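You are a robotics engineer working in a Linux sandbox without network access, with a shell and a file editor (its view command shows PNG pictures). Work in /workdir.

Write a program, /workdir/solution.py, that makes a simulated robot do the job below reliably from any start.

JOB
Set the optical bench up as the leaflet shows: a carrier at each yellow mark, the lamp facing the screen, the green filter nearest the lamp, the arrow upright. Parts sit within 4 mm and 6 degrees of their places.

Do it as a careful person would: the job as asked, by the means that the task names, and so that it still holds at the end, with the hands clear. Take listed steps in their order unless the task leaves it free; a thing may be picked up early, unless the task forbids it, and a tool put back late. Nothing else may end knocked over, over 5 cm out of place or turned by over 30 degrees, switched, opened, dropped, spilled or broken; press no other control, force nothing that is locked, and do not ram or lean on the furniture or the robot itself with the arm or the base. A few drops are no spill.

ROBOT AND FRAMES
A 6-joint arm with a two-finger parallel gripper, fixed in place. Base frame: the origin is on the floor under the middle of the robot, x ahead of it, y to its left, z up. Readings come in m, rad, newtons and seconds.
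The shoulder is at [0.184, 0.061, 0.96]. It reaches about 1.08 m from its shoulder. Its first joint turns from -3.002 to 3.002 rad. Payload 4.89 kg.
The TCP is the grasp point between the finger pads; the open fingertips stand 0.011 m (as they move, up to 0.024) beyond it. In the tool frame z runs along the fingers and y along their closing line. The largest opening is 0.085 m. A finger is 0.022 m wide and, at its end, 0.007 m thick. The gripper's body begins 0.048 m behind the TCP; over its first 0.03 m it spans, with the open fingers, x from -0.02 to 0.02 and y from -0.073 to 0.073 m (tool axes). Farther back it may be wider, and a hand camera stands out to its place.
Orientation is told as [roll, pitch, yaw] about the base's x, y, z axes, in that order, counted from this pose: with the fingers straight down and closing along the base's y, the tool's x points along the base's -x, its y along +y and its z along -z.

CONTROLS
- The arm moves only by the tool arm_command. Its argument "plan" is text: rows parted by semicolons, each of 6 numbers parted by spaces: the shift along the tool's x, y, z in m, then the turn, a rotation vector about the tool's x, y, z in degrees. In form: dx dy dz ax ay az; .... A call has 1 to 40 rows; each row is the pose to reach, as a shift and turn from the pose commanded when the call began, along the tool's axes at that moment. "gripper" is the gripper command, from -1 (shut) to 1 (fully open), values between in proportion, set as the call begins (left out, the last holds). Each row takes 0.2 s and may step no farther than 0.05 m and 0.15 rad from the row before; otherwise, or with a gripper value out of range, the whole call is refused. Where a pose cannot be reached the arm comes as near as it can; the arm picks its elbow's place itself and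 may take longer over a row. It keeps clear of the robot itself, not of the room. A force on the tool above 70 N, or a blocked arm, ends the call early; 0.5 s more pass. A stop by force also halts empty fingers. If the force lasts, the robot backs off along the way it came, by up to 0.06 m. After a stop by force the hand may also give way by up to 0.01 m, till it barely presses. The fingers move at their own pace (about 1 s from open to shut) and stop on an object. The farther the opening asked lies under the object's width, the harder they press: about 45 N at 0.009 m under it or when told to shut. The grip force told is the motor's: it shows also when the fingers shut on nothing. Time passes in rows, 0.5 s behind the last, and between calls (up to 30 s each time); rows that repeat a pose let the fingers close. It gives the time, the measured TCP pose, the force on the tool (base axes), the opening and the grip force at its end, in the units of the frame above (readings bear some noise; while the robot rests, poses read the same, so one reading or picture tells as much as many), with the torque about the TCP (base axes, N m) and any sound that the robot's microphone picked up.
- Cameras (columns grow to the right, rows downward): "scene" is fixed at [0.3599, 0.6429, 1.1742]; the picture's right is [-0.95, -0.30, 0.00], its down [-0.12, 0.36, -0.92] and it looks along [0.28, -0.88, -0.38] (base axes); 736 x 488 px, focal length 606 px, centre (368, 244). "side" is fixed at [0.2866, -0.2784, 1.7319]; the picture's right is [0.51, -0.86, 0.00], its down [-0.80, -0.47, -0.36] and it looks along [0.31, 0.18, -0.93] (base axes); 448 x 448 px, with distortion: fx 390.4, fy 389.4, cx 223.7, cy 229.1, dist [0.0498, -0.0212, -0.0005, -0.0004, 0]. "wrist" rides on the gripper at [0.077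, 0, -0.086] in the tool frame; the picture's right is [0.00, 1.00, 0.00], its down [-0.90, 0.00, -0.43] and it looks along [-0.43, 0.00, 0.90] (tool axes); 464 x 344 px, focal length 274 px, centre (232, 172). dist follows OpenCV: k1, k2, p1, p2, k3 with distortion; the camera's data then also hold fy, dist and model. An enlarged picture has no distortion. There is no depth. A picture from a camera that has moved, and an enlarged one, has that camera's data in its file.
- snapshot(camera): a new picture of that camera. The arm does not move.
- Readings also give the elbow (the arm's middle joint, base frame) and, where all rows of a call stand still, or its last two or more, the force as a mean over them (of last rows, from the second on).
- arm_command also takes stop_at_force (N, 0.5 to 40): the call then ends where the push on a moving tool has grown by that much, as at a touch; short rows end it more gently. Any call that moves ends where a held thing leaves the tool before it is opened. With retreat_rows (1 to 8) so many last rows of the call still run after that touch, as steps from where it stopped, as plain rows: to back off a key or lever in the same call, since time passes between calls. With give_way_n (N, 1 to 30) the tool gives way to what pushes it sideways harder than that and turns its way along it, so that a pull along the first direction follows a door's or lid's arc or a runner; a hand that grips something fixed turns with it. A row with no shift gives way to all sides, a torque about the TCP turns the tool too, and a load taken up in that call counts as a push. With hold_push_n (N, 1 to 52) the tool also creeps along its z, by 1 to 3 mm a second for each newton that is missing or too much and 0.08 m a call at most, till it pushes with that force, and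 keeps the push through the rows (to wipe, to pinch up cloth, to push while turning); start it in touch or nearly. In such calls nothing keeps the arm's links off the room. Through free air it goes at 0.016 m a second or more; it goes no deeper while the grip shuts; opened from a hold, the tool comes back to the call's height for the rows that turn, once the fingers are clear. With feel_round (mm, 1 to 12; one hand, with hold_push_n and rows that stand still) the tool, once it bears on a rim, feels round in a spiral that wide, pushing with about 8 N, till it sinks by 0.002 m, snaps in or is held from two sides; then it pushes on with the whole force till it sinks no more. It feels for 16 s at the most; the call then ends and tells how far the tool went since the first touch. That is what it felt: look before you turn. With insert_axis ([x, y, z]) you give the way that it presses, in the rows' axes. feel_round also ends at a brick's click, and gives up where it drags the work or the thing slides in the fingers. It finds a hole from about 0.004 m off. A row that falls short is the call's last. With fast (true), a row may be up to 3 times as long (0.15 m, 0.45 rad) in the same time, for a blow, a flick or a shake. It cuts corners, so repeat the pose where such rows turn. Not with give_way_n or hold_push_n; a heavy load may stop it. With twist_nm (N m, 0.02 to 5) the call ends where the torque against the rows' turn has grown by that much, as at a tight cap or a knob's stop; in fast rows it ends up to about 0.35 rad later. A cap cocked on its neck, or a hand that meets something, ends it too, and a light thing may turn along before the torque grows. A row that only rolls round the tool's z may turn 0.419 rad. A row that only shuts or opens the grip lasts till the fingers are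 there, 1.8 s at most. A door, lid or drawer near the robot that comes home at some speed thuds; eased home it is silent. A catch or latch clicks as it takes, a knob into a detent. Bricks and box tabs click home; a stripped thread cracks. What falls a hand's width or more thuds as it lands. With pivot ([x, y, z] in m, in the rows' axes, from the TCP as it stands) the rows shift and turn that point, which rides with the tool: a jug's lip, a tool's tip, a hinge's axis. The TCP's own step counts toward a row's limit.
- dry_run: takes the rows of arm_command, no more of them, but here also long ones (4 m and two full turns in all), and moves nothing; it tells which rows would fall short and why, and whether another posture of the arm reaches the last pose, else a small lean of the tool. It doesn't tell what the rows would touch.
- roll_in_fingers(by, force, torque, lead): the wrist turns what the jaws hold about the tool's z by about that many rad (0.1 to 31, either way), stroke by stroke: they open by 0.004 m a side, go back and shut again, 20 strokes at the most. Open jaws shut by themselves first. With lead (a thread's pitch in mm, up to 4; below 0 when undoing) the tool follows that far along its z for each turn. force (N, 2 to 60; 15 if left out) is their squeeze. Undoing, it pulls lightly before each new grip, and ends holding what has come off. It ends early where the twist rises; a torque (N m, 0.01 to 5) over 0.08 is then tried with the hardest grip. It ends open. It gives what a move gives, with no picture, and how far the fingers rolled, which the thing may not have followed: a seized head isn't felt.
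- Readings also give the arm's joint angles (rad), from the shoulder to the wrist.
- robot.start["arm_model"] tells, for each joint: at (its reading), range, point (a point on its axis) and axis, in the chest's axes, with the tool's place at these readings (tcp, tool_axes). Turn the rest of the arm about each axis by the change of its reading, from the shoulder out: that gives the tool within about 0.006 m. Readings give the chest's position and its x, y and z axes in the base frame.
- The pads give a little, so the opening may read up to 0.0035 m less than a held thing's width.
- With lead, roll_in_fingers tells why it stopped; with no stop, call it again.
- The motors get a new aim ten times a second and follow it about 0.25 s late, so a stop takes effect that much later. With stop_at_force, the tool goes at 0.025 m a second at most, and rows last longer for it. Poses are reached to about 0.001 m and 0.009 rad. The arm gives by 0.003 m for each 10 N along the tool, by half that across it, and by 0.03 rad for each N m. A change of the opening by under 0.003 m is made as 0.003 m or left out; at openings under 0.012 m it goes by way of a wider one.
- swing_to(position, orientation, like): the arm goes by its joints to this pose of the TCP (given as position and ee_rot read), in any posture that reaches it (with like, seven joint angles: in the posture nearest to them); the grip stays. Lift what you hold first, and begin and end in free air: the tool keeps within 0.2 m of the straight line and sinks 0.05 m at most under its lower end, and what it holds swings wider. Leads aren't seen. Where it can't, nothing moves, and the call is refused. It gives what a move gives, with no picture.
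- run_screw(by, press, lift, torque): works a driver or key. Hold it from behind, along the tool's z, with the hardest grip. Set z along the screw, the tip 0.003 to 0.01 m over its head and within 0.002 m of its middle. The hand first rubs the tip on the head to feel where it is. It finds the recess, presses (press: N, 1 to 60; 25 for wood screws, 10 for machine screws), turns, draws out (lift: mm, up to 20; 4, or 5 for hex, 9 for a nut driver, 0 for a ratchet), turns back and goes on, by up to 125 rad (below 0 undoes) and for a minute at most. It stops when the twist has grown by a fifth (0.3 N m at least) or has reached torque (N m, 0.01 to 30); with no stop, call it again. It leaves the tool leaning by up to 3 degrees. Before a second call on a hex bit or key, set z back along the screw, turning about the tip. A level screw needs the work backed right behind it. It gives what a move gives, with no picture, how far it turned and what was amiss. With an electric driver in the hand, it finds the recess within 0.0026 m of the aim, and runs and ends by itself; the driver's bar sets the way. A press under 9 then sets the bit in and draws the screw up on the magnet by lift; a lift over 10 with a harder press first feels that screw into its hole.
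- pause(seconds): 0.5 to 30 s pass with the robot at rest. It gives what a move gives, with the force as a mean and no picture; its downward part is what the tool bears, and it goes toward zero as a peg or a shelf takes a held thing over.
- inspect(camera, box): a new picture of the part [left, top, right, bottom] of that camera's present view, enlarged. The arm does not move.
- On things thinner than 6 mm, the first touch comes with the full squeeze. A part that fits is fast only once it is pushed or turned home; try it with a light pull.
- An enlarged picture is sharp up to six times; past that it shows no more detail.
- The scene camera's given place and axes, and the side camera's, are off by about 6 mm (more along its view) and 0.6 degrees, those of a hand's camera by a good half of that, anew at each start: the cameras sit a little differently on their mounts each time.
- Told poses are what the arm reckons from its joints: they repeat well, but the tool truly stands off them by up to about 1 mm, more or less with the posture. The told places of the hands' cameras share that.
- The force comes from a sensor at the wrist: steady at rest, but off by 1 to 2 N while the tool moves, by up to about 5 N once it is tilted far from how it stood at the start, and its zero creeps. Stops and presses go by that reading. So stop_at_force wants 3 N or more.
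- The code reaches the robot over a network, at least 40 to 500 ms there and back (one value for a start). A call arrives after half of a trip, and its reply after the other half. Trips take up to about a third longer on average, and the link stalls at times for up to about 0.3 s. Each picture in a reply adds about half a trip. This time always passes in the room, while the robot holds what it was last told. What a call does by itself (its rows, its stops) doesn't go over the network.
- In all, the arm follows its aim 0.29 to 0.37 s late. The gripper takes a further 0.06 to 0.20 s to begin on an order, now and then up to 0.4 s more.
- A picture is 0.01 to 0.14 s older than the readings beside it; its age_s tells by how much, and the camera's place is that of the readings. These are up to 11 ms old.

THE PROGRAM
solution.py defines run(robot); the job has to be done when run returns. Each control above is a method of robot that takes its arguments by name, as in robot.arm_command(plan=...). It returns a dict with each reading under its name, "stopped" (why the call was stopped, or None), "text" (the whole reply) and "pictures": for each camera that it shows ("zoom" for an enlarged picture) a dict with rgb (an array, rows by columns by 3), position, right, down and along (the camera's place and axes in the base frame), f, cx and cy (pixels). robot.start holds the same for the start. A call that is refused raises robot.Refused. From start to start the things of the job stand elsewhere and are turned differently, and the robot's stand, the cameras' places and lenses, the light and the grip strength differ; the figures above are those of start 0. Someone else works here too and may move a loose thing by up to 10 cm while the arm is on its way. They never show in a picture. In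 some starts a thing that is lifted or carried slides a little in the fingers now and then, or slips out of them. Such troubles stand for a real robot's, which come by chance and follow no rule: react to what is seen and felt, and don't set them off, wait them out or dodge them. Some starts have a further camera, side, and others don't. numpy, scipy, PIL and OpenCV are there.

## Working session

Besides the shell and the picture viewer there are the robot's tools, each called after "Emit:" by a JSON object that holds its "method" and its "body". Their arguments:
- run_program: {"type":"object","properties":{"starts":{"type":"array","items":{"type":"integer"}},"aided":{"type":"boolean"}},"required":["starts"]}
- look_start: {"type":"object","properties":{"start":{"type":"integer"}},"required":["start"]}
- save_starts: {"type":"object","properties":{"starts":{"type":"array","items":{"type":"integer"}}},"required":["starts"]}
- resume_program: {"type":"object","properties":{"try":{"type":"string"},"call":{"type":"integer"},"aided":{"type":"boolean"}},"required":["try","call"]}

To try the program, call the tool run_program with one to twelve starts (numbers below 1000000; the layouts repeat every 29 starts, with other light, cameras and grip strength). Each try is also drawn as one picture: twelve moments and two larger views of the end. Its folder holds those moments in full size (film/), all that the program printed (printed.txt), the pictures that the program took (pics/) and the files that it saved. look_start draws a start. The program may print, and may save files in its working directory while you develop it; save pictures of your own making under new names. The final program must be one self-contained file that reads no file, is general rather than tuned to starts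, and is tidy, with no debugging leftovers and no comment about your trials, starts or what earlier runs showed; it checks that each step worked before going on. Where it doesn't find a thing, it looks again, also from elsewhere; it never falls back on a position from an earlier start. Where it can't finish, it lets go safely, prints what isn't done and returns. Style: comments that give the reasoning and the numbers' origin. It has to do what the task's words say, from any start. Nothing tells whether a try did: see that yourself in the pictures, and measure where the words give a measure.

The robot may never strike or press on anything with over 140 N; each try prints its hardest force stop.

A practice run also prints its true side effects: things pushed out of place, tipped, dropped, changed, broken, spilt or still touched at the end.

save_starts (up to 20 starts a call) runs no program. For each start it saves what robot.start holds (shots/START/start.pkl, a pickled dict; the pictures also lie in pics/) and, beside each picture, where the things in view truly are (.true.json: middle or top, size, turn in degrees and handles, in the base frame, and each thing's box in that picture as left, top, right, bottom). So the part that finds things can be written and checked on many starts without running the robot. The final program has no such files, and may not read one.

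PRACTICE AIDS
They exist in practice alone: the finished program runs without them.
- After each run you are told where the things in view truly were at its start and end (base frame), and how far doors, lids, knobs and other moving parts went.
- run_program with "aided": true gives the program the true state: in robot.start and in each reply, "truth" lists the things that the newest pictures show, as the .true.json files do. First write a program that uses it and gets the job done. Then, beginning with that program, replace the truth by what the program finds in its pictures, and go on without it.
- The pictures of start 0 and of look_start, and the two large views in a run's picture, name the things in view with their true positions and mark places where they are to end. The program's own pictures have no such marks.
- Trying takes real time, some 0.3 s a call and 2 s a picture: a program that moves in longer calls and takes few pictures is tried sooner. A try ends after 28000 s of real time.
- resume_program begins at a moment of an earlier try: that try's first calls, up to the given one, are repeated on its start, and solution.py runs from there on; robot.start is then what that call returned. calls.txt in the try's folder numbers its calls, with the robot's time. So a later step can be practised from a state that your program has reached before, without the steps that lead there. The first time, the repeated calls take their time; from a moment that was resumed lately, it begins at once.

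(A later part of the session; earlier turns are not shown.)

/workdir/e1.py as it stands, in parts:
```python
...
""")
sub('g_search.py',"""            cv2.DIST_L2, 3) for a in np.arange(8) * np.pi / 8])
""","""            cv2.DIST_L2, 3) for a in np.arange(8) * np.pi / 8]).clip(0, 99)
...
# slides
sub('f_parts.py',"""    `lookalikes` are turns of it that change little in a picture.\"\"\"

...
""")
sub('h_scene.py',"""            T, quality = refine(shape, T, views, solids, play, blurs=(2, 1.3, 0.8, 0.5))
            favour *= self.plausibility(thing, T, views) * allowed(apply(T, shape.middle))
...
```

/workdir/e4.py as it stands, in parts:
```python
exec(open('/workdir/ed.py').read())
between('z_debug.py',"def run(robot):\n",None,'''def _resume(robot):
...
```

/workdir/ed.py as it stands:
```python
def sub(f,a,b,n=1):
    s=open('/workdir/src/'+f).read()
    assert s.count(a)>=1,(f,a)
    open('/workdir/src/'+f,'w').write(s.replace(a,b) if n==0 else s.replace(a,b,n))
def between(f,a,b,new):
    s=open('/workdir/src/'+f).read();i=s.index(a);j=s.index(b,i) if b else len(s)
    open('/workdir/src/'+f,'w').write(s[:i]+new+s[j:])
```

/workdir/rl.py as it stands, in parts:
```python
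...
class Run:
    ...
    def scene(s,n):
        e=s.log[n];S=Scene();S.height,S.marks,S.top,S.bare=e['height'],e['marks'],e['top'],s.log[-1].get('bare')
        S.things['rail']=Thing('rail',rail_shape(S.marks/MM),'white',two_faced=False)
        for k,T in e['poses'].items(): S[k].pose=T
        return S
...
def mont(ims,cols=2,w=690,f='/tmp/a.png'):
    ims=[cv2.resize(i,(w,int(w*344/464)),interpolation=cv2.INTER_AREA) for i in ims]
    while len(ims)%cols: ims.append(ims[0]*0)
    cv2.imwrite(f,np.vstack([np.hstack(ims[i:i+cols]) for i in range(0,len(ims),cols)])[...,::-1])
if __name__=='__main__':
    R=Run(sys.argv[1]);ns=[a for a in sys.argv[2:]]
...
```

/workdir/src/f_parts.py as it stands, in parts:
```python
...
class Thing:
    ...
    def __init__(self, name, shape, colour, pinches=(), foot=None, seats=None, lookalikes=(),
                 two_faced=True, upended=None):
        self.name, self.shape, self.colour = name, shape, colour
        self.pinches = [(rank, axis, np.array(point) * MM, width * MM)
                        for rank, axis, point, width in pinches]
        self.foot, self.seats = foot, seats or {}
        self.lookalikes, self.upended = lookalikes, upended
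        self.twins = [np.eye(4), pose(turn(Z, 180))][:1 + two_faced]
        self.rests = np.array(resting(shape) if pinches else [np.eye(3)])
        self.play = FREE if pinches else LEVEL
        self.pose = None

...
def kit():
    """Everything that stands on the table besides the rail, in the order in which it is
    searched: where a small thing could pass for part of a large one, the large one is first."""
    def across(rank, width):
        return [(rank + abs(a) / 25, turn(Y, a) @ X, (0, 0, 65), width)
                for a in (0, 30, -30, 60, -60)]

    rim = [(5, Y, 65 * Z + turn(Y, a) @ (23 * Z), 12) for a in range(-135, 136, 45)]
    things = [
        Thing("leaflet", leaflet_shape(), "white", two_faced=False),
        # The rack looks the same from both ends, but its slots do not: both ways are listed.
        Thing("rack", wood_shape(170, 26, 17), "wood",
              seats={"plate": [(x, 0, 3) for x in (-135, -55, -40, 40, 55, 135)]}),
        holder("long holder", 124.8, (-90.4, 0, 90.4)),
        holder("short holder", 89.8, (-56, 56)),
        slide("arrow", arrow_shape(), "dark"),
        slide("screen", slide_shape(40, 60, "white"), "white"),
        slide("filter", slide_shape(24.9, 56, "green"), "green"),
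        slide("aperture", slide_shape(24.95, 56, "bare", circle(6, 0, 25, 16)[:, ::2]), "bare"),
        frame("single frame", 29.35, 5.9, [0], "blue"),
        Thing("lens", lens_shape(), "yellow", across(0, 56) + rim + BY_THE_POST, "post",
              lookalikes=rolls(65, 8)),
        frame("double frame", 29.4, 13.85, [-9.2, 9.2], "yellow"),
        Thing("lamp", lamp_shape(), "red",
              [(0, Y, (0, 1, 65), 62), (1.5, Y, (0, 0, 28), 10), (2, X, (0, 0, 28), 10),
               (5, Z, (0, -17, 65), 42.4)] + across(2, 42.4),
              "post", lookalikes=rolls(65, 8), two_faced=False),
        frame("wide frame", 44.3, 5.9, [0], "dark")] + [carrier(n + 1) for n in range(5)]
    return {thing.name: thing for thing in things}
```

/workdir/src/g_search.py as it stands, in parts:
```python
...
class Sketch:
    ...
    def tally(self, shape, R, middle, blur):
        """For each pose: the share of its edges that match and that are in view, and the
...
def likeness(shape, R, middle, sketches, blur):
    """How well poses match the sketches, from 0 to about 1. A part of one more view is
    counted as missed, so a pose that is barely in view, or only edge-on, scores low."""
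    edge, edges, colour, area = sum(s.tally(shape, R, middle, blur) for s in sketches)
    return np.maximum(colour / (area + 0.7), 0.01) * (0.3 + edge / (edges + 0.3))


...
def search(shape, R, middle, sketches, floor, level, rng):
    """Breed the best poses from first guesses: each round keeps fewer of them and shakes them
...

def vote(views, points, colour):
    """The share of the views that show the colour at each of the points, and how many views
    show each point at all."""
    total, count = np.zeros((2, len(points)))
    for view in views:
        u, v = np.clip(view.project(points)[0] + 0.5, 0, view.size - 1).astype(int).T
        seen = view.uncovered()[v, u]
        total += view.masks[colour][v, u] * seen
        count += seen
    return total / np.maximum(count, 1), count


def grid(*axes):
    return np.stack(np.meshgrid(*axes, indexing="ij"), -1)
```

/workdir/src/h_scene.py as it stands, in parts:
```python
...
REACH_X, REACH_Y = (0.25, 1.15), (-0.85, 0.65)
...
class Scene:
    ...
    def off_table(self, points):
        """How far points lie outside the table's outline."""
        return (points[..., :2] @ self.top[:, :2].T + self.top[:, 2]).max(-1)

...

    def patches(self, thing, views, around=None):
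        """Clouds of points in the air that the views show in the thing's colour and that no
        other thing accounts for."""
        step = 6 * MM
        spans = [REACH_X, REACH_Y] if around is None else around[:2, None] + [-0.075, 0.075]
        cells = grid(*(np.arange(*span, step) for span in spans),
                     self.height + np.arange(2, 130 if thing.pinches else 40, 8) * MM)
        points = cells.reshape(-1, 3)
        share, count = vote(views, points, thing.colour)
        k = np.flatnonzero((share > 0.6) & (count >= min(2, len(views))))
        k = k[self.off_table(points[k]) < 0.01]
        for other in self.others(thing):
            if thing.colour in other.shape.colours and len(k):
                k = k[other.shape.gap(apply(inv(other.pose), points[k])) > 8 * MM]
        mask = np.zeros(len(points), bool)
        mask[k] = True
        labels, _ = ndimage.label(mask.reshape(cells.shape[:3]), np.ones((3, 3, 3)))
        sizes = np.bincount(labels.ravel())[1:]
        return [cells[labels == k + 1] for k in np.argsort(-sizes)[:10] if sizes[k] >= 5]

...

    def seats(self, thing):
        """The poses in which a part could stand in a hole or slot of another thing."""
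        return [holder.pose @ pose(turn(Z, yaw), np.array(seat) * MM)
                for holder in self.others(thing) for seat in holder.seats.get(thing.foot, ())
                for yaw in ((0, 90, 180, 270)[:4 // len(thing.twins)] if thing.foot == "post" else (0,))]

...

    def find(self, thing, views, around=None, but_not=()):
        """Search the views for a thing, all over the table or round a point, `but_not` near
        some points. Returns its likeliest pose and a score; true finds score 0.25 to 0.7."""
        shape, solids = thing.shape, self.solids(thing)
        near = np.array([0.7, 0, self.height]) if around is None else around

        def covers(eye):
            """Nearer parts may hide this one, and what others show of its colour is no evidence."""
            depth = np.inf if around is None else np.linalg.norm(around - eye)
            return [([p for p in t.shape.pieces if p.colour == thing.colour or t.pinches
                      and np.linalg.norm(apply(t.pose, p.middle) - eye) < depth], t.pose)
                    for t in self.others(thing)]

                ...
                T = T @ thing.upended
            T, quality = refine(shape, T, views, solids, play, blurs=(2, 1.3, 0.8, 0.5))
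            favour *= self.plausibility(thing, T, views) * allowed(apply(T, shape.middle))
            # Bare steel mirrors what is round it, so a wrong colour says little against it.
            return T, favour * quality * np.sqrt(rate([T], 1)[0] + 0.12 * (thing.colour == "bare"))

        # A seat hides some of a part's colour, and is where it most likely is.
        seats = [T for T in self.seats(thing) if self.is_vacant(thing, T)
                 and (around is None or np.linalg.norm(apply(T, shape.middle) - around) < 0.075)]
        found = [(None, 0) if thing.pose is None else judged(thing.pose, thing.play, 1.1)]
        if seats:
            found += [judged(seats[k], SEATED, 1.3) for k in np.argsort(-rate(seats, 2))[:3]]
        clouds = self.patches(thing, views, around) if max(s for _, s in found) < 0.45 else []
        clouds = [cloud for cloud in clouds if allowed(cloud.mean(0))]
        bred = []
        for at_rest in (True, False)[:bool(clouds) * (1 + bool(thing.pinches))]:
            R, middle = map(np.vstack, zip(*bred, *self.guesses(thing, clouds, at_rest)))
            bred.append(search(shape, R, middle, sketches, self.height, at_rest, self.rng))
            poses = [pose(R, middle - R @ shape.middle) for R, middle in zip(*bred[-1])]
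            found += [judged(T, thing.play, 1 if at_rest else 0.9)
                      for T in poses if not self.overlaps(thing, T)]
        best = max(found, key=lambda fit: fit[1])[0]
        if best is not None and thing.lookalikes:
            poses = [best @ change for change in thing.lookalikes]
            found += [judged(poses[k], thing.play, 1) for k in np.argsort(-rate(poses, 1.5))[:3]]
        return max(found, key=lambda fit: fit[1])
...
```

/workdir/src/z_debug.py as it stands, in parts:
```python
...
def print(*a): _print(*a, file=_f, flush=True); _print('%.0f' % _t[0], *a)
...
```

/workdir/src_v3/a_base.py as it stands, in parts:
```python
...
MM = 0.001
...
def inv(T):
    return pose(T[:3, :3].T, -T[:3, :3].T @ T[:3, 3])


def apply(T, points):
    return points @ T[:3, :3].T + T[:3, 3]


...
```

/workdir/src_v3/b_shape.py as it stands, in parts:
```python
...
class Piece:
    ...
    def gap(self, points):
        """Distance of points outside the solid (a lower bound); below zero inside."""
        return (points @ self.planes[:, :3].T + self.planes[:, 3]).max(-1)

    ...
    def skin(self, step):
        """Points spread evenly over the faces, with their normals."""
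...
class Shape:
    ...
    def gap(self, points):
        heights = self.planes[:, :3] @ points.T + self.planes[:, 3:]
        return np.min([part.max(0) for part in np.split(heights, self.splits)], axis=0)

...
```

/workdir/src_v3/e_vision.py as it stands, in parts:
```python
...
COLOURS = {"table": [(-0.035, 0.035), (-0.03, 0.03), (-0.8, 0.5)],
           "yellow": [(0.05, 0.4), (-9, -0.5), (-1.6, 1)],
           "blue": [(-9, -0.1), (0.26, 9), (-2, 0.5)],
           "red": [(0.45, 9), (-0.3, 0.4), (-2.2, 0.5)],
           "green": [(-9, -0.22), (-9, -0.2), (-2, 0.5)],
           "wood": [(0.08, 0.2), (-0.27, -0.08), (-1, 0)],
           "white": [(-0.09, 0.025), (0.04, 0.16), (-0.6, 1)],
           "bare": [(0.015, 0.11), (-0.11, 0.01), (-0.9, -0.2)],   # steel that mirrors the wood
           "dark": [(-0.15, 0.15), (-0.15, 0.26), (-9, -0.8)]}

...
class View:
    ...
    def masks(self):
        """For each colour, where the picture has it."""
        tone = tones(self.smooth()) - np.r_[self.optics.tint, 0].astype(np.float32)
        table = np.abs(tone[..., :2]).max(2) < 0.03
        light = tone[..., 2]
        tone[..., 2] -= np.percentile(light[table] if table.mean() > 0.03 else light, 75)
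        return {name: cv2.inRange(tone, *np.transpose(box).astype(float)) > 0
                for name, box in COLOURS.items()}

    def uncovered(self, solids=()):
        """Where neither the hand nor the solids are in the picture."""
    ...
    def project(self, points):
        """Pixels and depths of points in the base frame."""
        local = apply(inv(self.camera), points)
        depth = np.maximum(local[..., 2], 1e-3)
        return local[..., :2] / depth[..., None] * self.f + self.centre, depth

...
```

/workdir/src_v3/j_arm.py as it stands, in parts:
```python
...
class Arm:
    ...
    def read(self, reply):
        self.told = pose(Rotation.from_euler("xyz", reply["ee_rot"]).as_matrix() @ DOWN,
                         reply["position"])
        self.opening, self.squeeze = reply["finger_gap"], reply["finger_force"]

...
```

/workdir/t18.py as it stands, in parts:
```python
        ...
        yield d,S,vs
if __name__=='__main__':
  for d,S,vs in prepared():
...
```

```bash
cd /workdir && cut -c1-200 runs/015_start333/log.txt | head -70; python3 - <<'EOF'
exec(open('rl.py').read().split("if __name__")[0])
R=Run('runs/015_start333')
ims=[]
for n in (1,2,3,4,5,6,7,8,11):
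    e=R.log[n];im=cv2.imdecode(e['pic']['rgb'],1).copy();cv2.putText(im,str(n),(5,20),0,0.6,(255,0,255),2);ims.append(im)
mont(ims,3,464)
EOF
```

```text
1543.7|   2   find filter v3 0.67 ([0.7443, 0.067, 0.7546], 70)
1543.7|   2    fit filter v3 q 0.80 d [0.  0.  0.1] [-0.1 -0.1  0.1]
way [ 1.   -0.01  0.  ] mid [0.74 0.07 0.76]
-0.0015864384394980472 29.999999999999993
1548.8|   4    jaws 13.0 -> 12.9 0N [0.7, 1.8, 0.3]
1553.7|   4    jaws 0.0 -> 0.0 24N [0.8, 0.8, 0.8]
0.0
1558.5|   4    STOP stopped in row 7: F [0.7, 1.4, 1.0] []
False [-0.3  0.4 -4. ] [-0.2 -0.1  0.1]
t: 1563.3
position: [0.7917, 0.0655, 0.7818]
ee_rot: [0.529, 0.0, 1.569]
contact_force: [-3.5, 1.2, 9.7]
ft_torque: [-0.2, -0.05, 0.17]
finger_gap: 0.0
finger_force: 22.9
joint angles: [-0.08, 1.117, 0.0, 0.724, 1.314, 1.609, -1.639]
elbow: [0.4411, -0.0239, 1.1461]
joints allow a turn about the tool's z of: [4.712, -1.396]
chest position: [-0.0004, 0.0001, 0.96]
chest axes: [[1.0, 0.0, 0.0003], [0.0, 1.0, 0.0], [-0.0003, 0.0, 1.0]]
[  0.1 -29.2 -21. ] [-0.3 -0.1  0.1]
1575.8|   6   find filter v8 0.01 ([0.744, 0.0682, 0.7571], 68)
1630.9|   8   gone long holder
1630.9|  15   find long holder v25 0.54 ([0.834, 0.0964, 0.7531], 0)
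1630.9|  22   find filter v25 0.63 ([0.7809, 0.0667, 0.7552], 71)
1654.6|  23   find filter v28 0.84 ([0.7808, 0.0669, 0.7553], 70)
1654.6|  23    fit filter v28 q 0.87 d [-0. -0. -0.] [-0. -0.  0.]
[757.3  78.8 745.9] [67.4 33.  64.1]
1654.6|  23 == filter
1662.2|  24   find filter v31 0.83 ([0.7806, 0.0669, 0.7549], 71)
1662.2|  24    fit filter v31 q 0.85 d [-0.  0.  0.] [ 0.1  0.1 -0. ]
1662.2|  24 == double frame
1673.1|  26   find double frame v34 0.87 ([0.7004, 0.0601, 0.824], 0)
1673.1|  26    fit double frame v34 q 0.84 d [-0. -0. -0.] [-0. -0. -0.]
1673.1|  26   mis 0.12 [ 0.4  0.2 -0.2] [ 0.2  0.1 -0.1]
1673.1|  43   plan 8.9 rank 5.4 w 50 lean 21 37 room 0.008 0.008 VIA [565.8 376.  742.5] [52.4 90.7 90.7]
1694.0|  43    jaws 66.0 -> 66.5 0N [0.7, 0.1, 0.1]
1698.3|  43    fit filter v35 q 0.90 d [ 0.4 -0.2 -0. ] [-0.  -0.1 -0. ]
1701.6|  43    fit filter v36 q 0.89 d [-0.1  0.2  0.1] [ 0.  0. -0.]
1701.6|  43    settle [ 0.1 -0.6  0.3] [-0.  -0.1  0.2]
1704.2|  43    jaws 41.0 -> 50.0 28N [0.4, 1.8, 0.6]
1707.1|  44    held v37 q 0.85 [-0.   0.  -0.2] [ 0.1 -0.   0.1] 
filter: no free way
1709.5|  45    jaws 41.0 -> 50.0 28N [1.0, 1.4, 0.1]
1711.0|  45    held v38 q 0.87 [ 0.   0.1 -0.2] [0.1 0.  0.1] 
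1715.6|  45    STOP stopped in row 16: F [0.7, 0.6, 1.2] []
1717.0|  45    jaws 58.0 -> 58.1 0N [0.4, 1.2, 0.5]
1727.2|  46   find filter v41 0.84 ([0.7802, 0.067, 0.7549], 71)
1727.2|  46    fit filter v41 q 0.87 d [-0.  0.  0.] [0. 0. 0.]
1727.2|  46 == double frame
1737.5|  47   find double frame v44 0.76 ([0.7006, 0.0601, 0.8238], 0)
1737.5|  47    fit double frame v44 q 0.86 d [-0. -0. -0.] [-0.  0. -0.]
1737.5|  47   mis 0.12 [ 0.1  0.2 -0.4] [ 0.2  0.2 -0.2]
1737.5|  64   plan 9.9 rank 6.4 w 50 lean 21 37 room 0.008 0.008 VIA [565.8 376.  742.5] [52.4 90.7 90.7]
1757.4|  65    jaws 66.0 -> 66.1 0N [0.3, 0.0, 0.8]
1761.6|  65    fit filter v45 q 0.91 d [ 0.   0.  -0.1] [ 0.  -0.  -0.1]
1764.8|  65    fit filter v46 q 0.89 d [ 0.3 -0.2  0.1] [ 0. -0. -0.]
1764.8|  65    settle [-0.1 -0.1 -0. ] [0.1 0.3 0.3]
1766.8|  65    jaws 41.0 -> 50.0 24N [1.0, 1.4, 0.3]
1769.7|  65    held v47 q 0.87 [ 0.3 -0.1  0.4] [-0.1 -0.2 -0.4] 
filter: no free way
1772.0|  66    jaws 41.0 -> 50.0 23N [0.8, 1.2, -0.3]
1773.5|  66    held v48 q 0.87 [ 0.2 -0.   0.5] [-0.  -0.1 -0.4] 
1778.2|  66    STOP stopped in row 16: F [0.6, 1.4, 0.9] []
1779.6|  66    jaws 58.0 -> 58.1 0N [0.5, 1.4, 0.8]
1789.8|  67   find filter v51 0.83 ([0.7803, 0.0667, 0.7551], 71)
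1789.8|  67    fit filter v51 q 0.86 d [0. 0. 0.] [-0. -0. -0.]
1789.8|  67 == double frame
1800.0|  68   find double frame v54 0.75 ([0.7006, 0.0602, 0.8239], 0)
```

View /tmp/a.png

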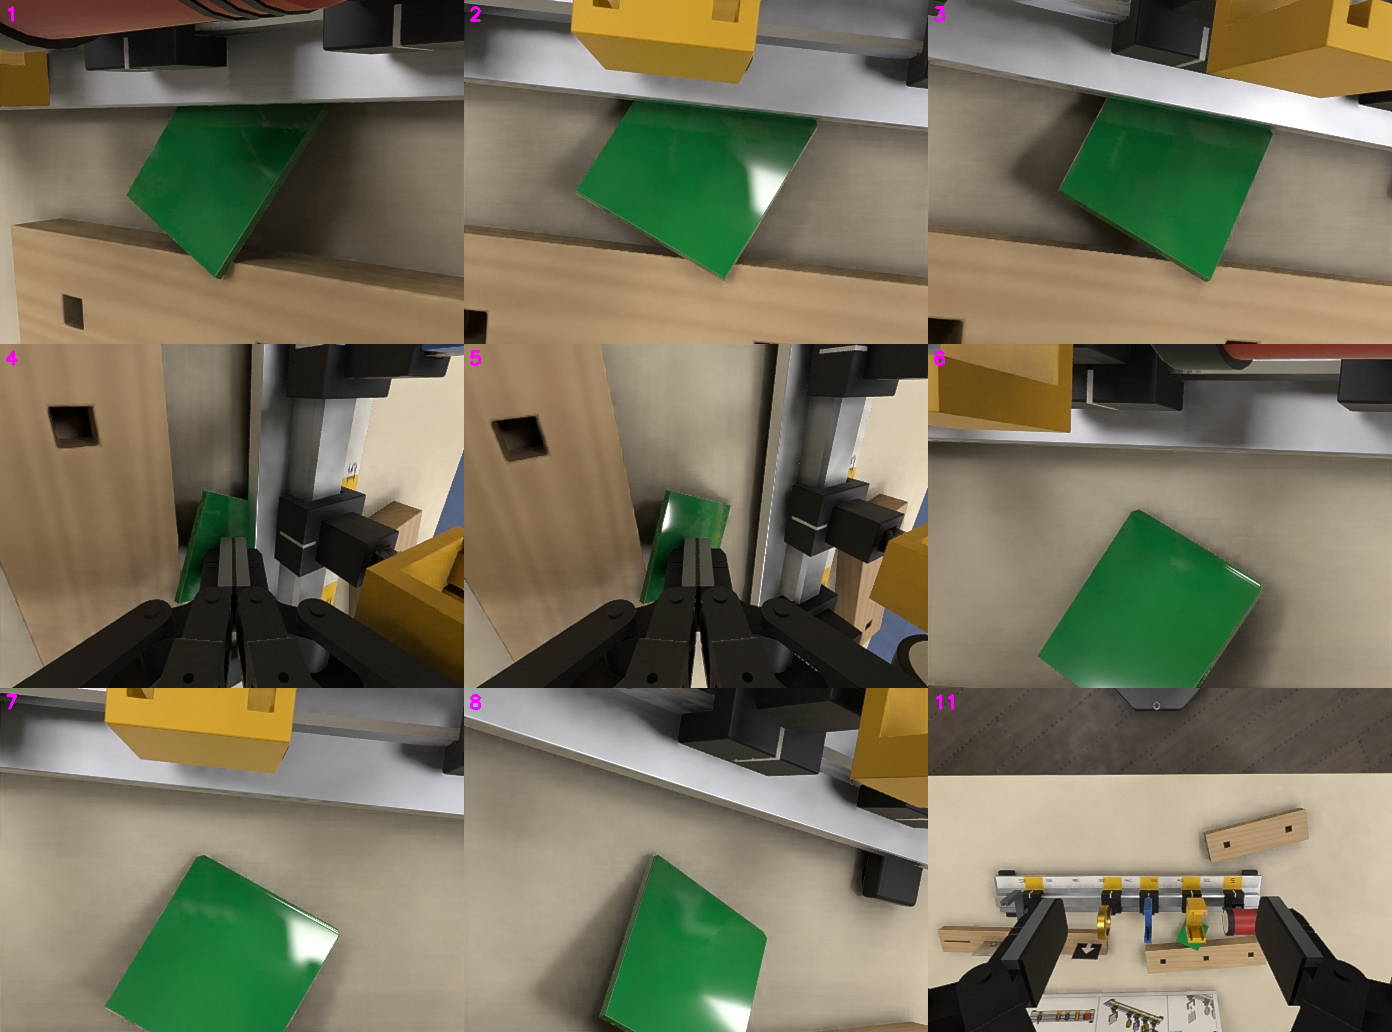

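```bash
cd /workdir && cat t17.py t18.py && cat > e5.py <<'EOF'
exec(open('/workdir/ed.py').read())
# colours
sub('e_vision.py','''           "bare": [(0.015, 0.11), (-0.11, 0.01), (-0.9, -0.2)],   # steel that mirrors the wood
''','''           "bare": [(-0.07, 0.11), (-0.11, 0.17), (-0.9, -0.05)],  # grey steel, or mirroring wood
''')
sub('e_vision.py','''        return {name: cv2.inRange(tone, *np.transpose(box).astype(float)) > 0
                for name, box in COLOURS.items()}
''','''        masks = {name: cv2.inRange(tone, *np.transpose(box).astype(float)) > 0
                 for name, box in COLOURS.items()}
        masks["bare"] &= (np.abs(tone[..., 1]) > 0.025) | (tone[..., 0] > 0.015)    # not the table
        return masks
''')
sub('g_search.py','''    edge, edges, colour, area = sum(s.tally(shape, R, middle, blur) for s in sketches)
''','''    batches = [slice(k, k + 4000) for k in range(0, len(R), 4000)]      # to spare memory
    edge, edges, colour, area = np.hstack(
        [sum(s.tally(shape, R[k], middle[k], blur) for s in sketches) for k in batches])
''')
between('g_search.py','def vote(','def grid(','''def vote(views, points, colour, solids=()):
    """The share of the views that show the colour at each of the points, and how many views
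    show each point at all. A view has no say against a point that the solids may hide."""
    total, count = np.zeros((2, len(points)))
    for view in views:
        u, v = np.clip(view.project(points)[0] + 0.5, 0, view.size - 1).astype(int).T
        has = view.masks[colour] * view.uncovered()
        total += has[v, u]
        count += np.maximum(has, view.uncovered(solids))[v, u]
    return total / np.maximum(count, 1), count


''')
between('h_scene.py','    def patches(','    def seats(','''    def patches(self, thing, views, around, reach):
        """Clouds of points in the air that the views show in the thing's colour and that no
        other thing accounts for; all over the table, or within reach of a point."""
        step, others = 6 * MM, self.others(thing)
        spans = [REACH_X, REACH_Y] if around is None else around[:2, None] + [-reach, reach]
        cells = grid(*(np.arange(*span, step) for span in spans),
                     self.height + np.arange(2, 170 if thing.pinches else 40, 8) * MM)
        points = cells.reshape(-1, 3)
        hiders = [t.solid for t in others if t.pinches and around is not None]
        share, count = vote(views, points, thing.colour, hiders)
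        k = np.flatnonzero((share > 0.6) & (count >= min(2, len(views))))
        k = k[self.off_table(points[k]) < 0.01]
        for other in others:
            alike = other.shape.skin[np.isin(other.shape.colours, thing.alike)]
            if len(alike) and len(k):
                local = apply(inv(other.pose), points[k])
                k = k[(KDTree(alike).query(local)[0] > 8 * MM) & (other.shape.gap(local) > 0)]
        mask = np.zeros(len(points), bool)
        mask[k] = True
        labels, _ = ndimage.label(mask.reshape(cells.shape[:3]), np.ones((3, 3, 3)))
        sizes = np.bincount(labels.ravel())[1:]
        return [cells[labels == k + 1] for k in np.argsort(-sizes)[:10] if sizes[k] >= 5]

    def guesses(self, thing, clouds, at_rest, n):
        """For each cloud, n orientations and middles that put the thing's colour into it: at
        rest on the table, or else in any orientation and at any height."""
        shape, rng = thing.shape, self.rng
        painted = shape.skin[(shape.colours == thing.colour) & (shape.skin[:, 2] < 0.09)]
        anchor, corners = painted.mean(0) - shape.middle, shape.corners - shape.middle
        for cloud in clouds:
            if not at_rest:
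                R = Rotation.random(n, rng).as_matrix()
                some = (rng.choice(painted, n) - shape.middle)[..., None]
                middle = rng.choice(cloud, n) - (R @ some)[..., 0]
                middle[:, 2] = np.maximum(middle[:, 2], self.height - (R[:, 2] @ corners.T).min(1))
                yield R, middle
                continue
            R = Rotation.from_euler("z", rng.random((n, 1)) * 2 * np.pi).as_matrix()
            R = R @ rng.choice(thing.rests, n)
            heights = self.height - (R[:, 2] @ corners.T).min(1) + R[:, 2] @ anchor
            # A cloud is drawn out towards the cameras, so only its slice at that height counts.
            near = np.exp(-0.5 * ((heights[:, None] - cloud[::3, 2]) / 0.008)**2) + 1e-12
            centres = near @ cloud[::3] / near.sum(1, keepdims=True)
            some = cloud[::3][(near * rng.random(near.shape)).argmax(1)]
            places = centres + (some - centres) * rng.random((n, 1))**2
            yield R, np.c_[places[:, :2], heights] - R @ anchor

''')
sub('h_scene.py','''    def find(self, thing, views, around=None, but_not=()):
        """Search the views for a thing, all over the table or round a point, `but_not` near
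        some points. Returns its likeliest pose and a score; true finds score 0.25 to 0.7."""''',
'''    def find(self, thing, views, around=None, but_not=(), reach=0.075):
        """Search the views for a thing, all over the table or within reach of a point, `but_not`
        near some points. Returns its likeliest pose and a score; true finds score 0.25 to 0.9."""''')
sub('h_scene.py',"if p.colour == thing.colour or t.pinches","if p.colour in thing.alike or t.pinches")
sub('h_scene.py',"np.linalg.norm(apply(T, shape.middle) - around) < 0.075)]","np.linalg.norm(apply(T, shape.middle) - around) < reach)]")
sub('h_scene.py',"""        clouds = self.patches(thing, views, around) if max(s for _, s in found) < 0.45 else []
""","""        clouds = self.patches(thing, views, around, reach) if max(s for _, s in found) < 0.45 else []
""")
sub('h_scene.py',"""            R, middle = map(np.vstack, zip(*bred, *self.guesses(thing, clouds, at_rest)))
""","""            n = 1000 if at_rest else 2000 if around is None else 40000 // len(clouds)
            R, middle = map(np.vstack, zip(*bred, *self.guesses(thing, clouds, at_rest, n)))
""")
sub('f_parts.py','''        self.name, self.shape, self.colour = name, shape, colour
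''','''        self.name, self.shape, self.colour = name, shape, colour
        self.alike = [colour] + ["white"] * (colour == "bare")      # what may pass for its colour
''')
EOF
python3 e5.py; cat > t23.py <<'EOF'
# search for fallen parts near the drop point
exec(open('rl.py').read().split("if __name__")[0])
import re
def cases():
    for d in sorted(glob.glob('runs/014_start*'))+sorted(glob.glob('runs/0[2-9]*_start*'))+sorted(glob.glob('runs/01[6-9]_start*')):
        L=open(d+'/log.txt').read().split('\n')
        for i,l in enumerate(L):
            m=re.search(r'DROP (.*?) \d+ \d+ \[(.*?)\]',l)
            if not m: continue
            name=m[1];p=np.array(m[2].split(),float)/1000
            f=[re.search(r'find %s v(\d+) ([\d.]+) \(\[(.*?)\]'%name,x) for x in L[i:i+14]];f=[x for x in f if x]
            if not f: continue
            n=int(f[0][1]);true=KNOWN.get((d[5:],name))
            if true is None and len(f)>1 and float(f[1][2])>0.3: true=eval(f[1][3])
            yield d,name,p,n,np.array(true) if true is not None else None
KNOWN={('014_start324','aperture'):[0.848,-0.310,0.7435],('014_start327','wide frame'):[0.58,-0.107,0.7745],('014_start327','filter'):[0.603,0.020,0.8795],('014_start331','lens'):[0.7755,-0.129,0.7925],('014_start331','aperture'):[0.8225,-0.285,0.7515]}
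if __name__=='__main__':
  last=None
  for k,(d,name,p,n,true) in enumerate(cases()):
    if k%int(sys.argv[2])!=int(sys.argv[1]) or (len(sys.argv)>3 and (d[5:],name) not in KNOWN): continue
    if d!=last: R=Run(d);last=d
    S=R.scene(n);t=S[name];t.pose=None;V=[R.view(k) for k in range(n-16,n+1)];p=np.r_[p[:2],S.height+0.03];out=[]
    for rep in range(3 if len(sys.argv)>3 else 1):
        t0=time.time();T,sc=S.find(t,V,p,reach=0.15)
        out.append('%.2f err %s %.0fs'%(sc,None if T is None or true is None else int(1000*np.linalg.norm(apply(T,t.shape.middle)-true)),time.time()-t0))
    print(d[5:],'%-13s'%name,'fell',None if true is None else int(1000*np.linalg.norm((true-p)[:2])),out,[(len(c),int(1000*np.linalg.norm(c.mean(0)-true))) for c in S.patches(t,V,p,0.15)] if true is not None else '',flush=True)
EOF
(timeout 570 python3 t23.py 0 2 > /tmp/o1.txt 2>&1 &) ; timeout 570 python3 t23.py 1 2 > /tmp/o2.txt 2>&1; sleep 20; sort /tmp/o1.txt /tmp/o2.txt
```

```text
exec(open('rl.py').read().split("if __name__")[0])
for d in sys.argv[1:]:
    R=Run('runs/012_start'+d);S0=R.scene(22);o=Optics();o.tint=R.log[-1]['tint'];o.mount=R.log[22]['mount'].copy()
    vs=[R.view(n) for n in range(1,15)]
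    for v in vs: v.optics=o
    S=Scene();S.things['rail']=S0['rail'];S.marks=S0.marks;S.find_table(vs,S0.height)
    for t in S.things.values():
        if t.pose is None:
            t0=time.time();T,s=S.find(t,vs);t.pose=T
            print(d,t.name,'%.2f'%s,t.middle,'tilt %.0f yaw %.1f'%(np.degrees(np.arccos(min(1,T[2,2]))),np.degrees(np.arctan2(T[1,0],T[0,0]))),'pl %.2f'%S.plausibility(t,T,vs),'%.1fs'%(time.time()-t0),flush=True)
exec(open('rl.py').read().split("if __name__")[0])
import json,os
def prepared():
    if os.path.exists('/tmp/prep.pkl'): P=pickle.load(open('/tmp/prep.pkl','rb'))
    else: P={}
    for d in ['0','3','6','7','9','10','11']+['r%d'%s for s in REC]:
        if d[0]=='r':
            V,o,_,_=load(int(d[1:]));vs=V['survey'];extra=[v for k in V if k!='survey' and 'rail' in str(k) for v in V[k]]
        else:
            R=Run('runs/012_start'+d);o=Optics();vs=[R.view(n) for n in range(1,21)]
            for v in vs: v.optics=o
            vs,extra=vs[:14],vs[14:];o.learn_tint(vs)
        S=Scene()
        if d not in P:
            S.find_table(vs);S.find_rail(vs)
            for _ in range(2):
                S['rail'].pose=calibrate(o,S['rail'].shape,S['rail'].pose,vs+extra);S.read_marks(vs)
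            P[d]=o.mount,S['rail'].pose,S.marks;pickle.dump(P,open('/tmp/prep.pkl','wb'))
        o.mount,T,S.marks=P[d];S.things['rail']=Thing('rail',rail_shape(S.marks/MM),'white',two_faced=False);S['rail'].pose=T
        S.find_table(vs,T[2,3])
        yield d,S,vs
if __name__=='__main__':
  for d,S,vs in prepared():
    t0=time.time();out=[]
    for n in ['leaflet','rack','long holder','short holder']:
        T,s=S.find(S[n],vs);S[n].pose=T;out.append('%s %.2f (%.3f %.3f %.0f)'%(n[:4],s,*S[n].middle[:2],np.degrees(np.arctan2(T[1,0],T[0,0]))))
    print(d,len(vs),*out,'%.0fs'%(time.time()-t0),flush=True)
014_start324 aperture      fell 43 ['0.54 err 0 18s'] [(3171, 83), (2774, 164), (315, 81), (89, 103), (36, 231), (31, 154), (19, 161), (14, 192), (9, 159), (8, 172)]
014_start324 arrow         fell 203 ['0.02 err 116 17s'] [(718, 274), (150, 144), (75, 204), (55, 339), (48, 268), (22, 252), (18, 91), (10, 291), (8, 217), (7, 274)]
014_start324 carrier 4     fell 143 ['0.50 err 0 15s'] [(176, 4), (153, 301), (24, 221), (10, 239), (10, 148), (7, 228), (6, 309), (5, 302)]
014_start324 double frame  fell 49 ['0.47 err 0 21s'] [(454, 17), (119, 117), (111, 81), (110, 170), (96, 109), (28, 178), (25, 130), (22, 116), (21, 90), (20, 122)]
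014_start324 lamp          fell 46 ['0.54 err 0 17s'] [(371, 24)]
014_start324 screen        fell 83 ['0.80 err 0 19s'] [(8959, 183), (4286, 76), (48, 164), (33, 93), (30, 214), (9, 168), (7, 88), (7, 142), (6, 155), (5, 125)]
014_start327 arrow         fell 2 ['0.57 err 0 4s'] [(476, 132), (128, 158), (90, 193), (49, 8), (40, 170), (21, 160), (21, 81), (8, 115), (7, 130), (7, 146)]
014_start327 carrier 1     fell 0 ['0.43 err 0 9s'] [(1138, 146), (247, 2), (124, 107), (32, 127), (30, 163), (14, 189), (14, 107), (7, 99)]
014_start327 filter        fell 9 ['0.38 err 0 13s'] [(116, 5)]
014_start327 single frame  fell 0 ['0.64 err 0 3s'] [(627, 9), (20, 88), (6, 96)]
014_start327 wide frame    fell 55 ['0.14 err 5 15s'] [(1388, 48), (428, 178), (100, 152), (19, 147), (15, 158), (11, 152), (9, 155), (9, 144)]
014_start331 aperture      fell 54 ['0.44 err 0 20s'] [(9096, 82), (490, 85), (64, 207), (60, 219), (24, 174), (16, 178), (10, 205), (8, 236), (7, 184), (5, 174)]
014_start331 arrow         fell 1 ['0.68 err 0 3s'] [(437, 144), (325, 199), (135, 110), (99, 12), (95, 182), (43, 170), (36, 131), (26, 170), (21, 230), (19, 138)]
014_start331 carrier 3     fell 20 ['0.57 err 0 15s'] [(244, 1), (140, 118), (52, 168), (16, 124), (7, 151)]
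014_start331 double frame  fell 246 ['0.22 err 12 11s'] [(18, 132), (16, 182), (5, 173)]
014_start331 filter        fell 59 ['0.76 err 0 15s'] [(476, 27)]
014_start331 lens          fell 46 ['0.43 err 21 22s'] [(843, 120), (671, 29), (58, 126), (48, 63), (39, 197), (32, 69), (22, 153), (18, 130), (15, 136), (12, 56)]
014_start332 arrow         fell 178 ['0.81 err 0 17s'] [(713, 245), (661, 213), (314, 326), (133, 254), (85, 41), (41, 312), (15, 323), (11, 335), (6, 351)]
014_start332 carrier 1     fell 1 ['0.39 err 24 17s'] [(226, 2), (181, 156), (137, 131), (67, 136), (23, 204), (20, 45), (10, 51), (9, 64)]
014_start332 double frame  fell 47 ['0.57 err 0 18s'] [(215, 12), (136, 160), (132, 152), (107, 139), (58, 154), (54, 182), (24, 164), (22, 151), (22, 175), (18, 158)]
014_start332 filter        fell 1 ['0.59 err 0 3s'] [(131, 8)]
014_start332 screen        fell 46 ['0.83 err 0 20s'] [(5491, 184), (3974, 85), (129, 77), (87, 124), (17, 176), (16, 158), (7, 121)]
014_start332 single frame  fell 0 ['0.75 err 0 3s'] [(580, 25)]
014_start333 arrow         fell 53 ['0.60 err 0 17s'] [(2485, 57), (137, 164), (37, 175), (29, 192), (10, 66), (5, 236)]
014_start333 carrier 2     fell 2 ['0.54 err 0 12s'] [(321, 162), (244, 1), (146, 110), (22, 174), (10, 129), (10, 106), (7, 159)]
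014_start333 filter        fell 81 ['0.34 err 0 18s'] [(514, 23), (13, 119)]
014_start333 lens          fell 3 ['0.63 err 0 5s'] [(891, 126), (175, 134), (154, 9), (135, 160), (127, 188), (73, 146), (58, 136), (33, 158), (29, 162), (25, 134)]
014_start333 screen        fell 1 ['0.49 err 0 3s'] [(3892, 151), (1910, 138), (263, 9), (111, 118), (73, 128), (39, 164), (27, 153), (12, 179), (10, 167), (9, 109)]
014_start333 wide frame    fell 93 ['0.47 err 0 19s'] [(863, 160), (449, 8), (127, 116), (82, 137), (35, 133), (33, 191), (18, 164), (17, 135), (14, 196), (9, 101)]
```

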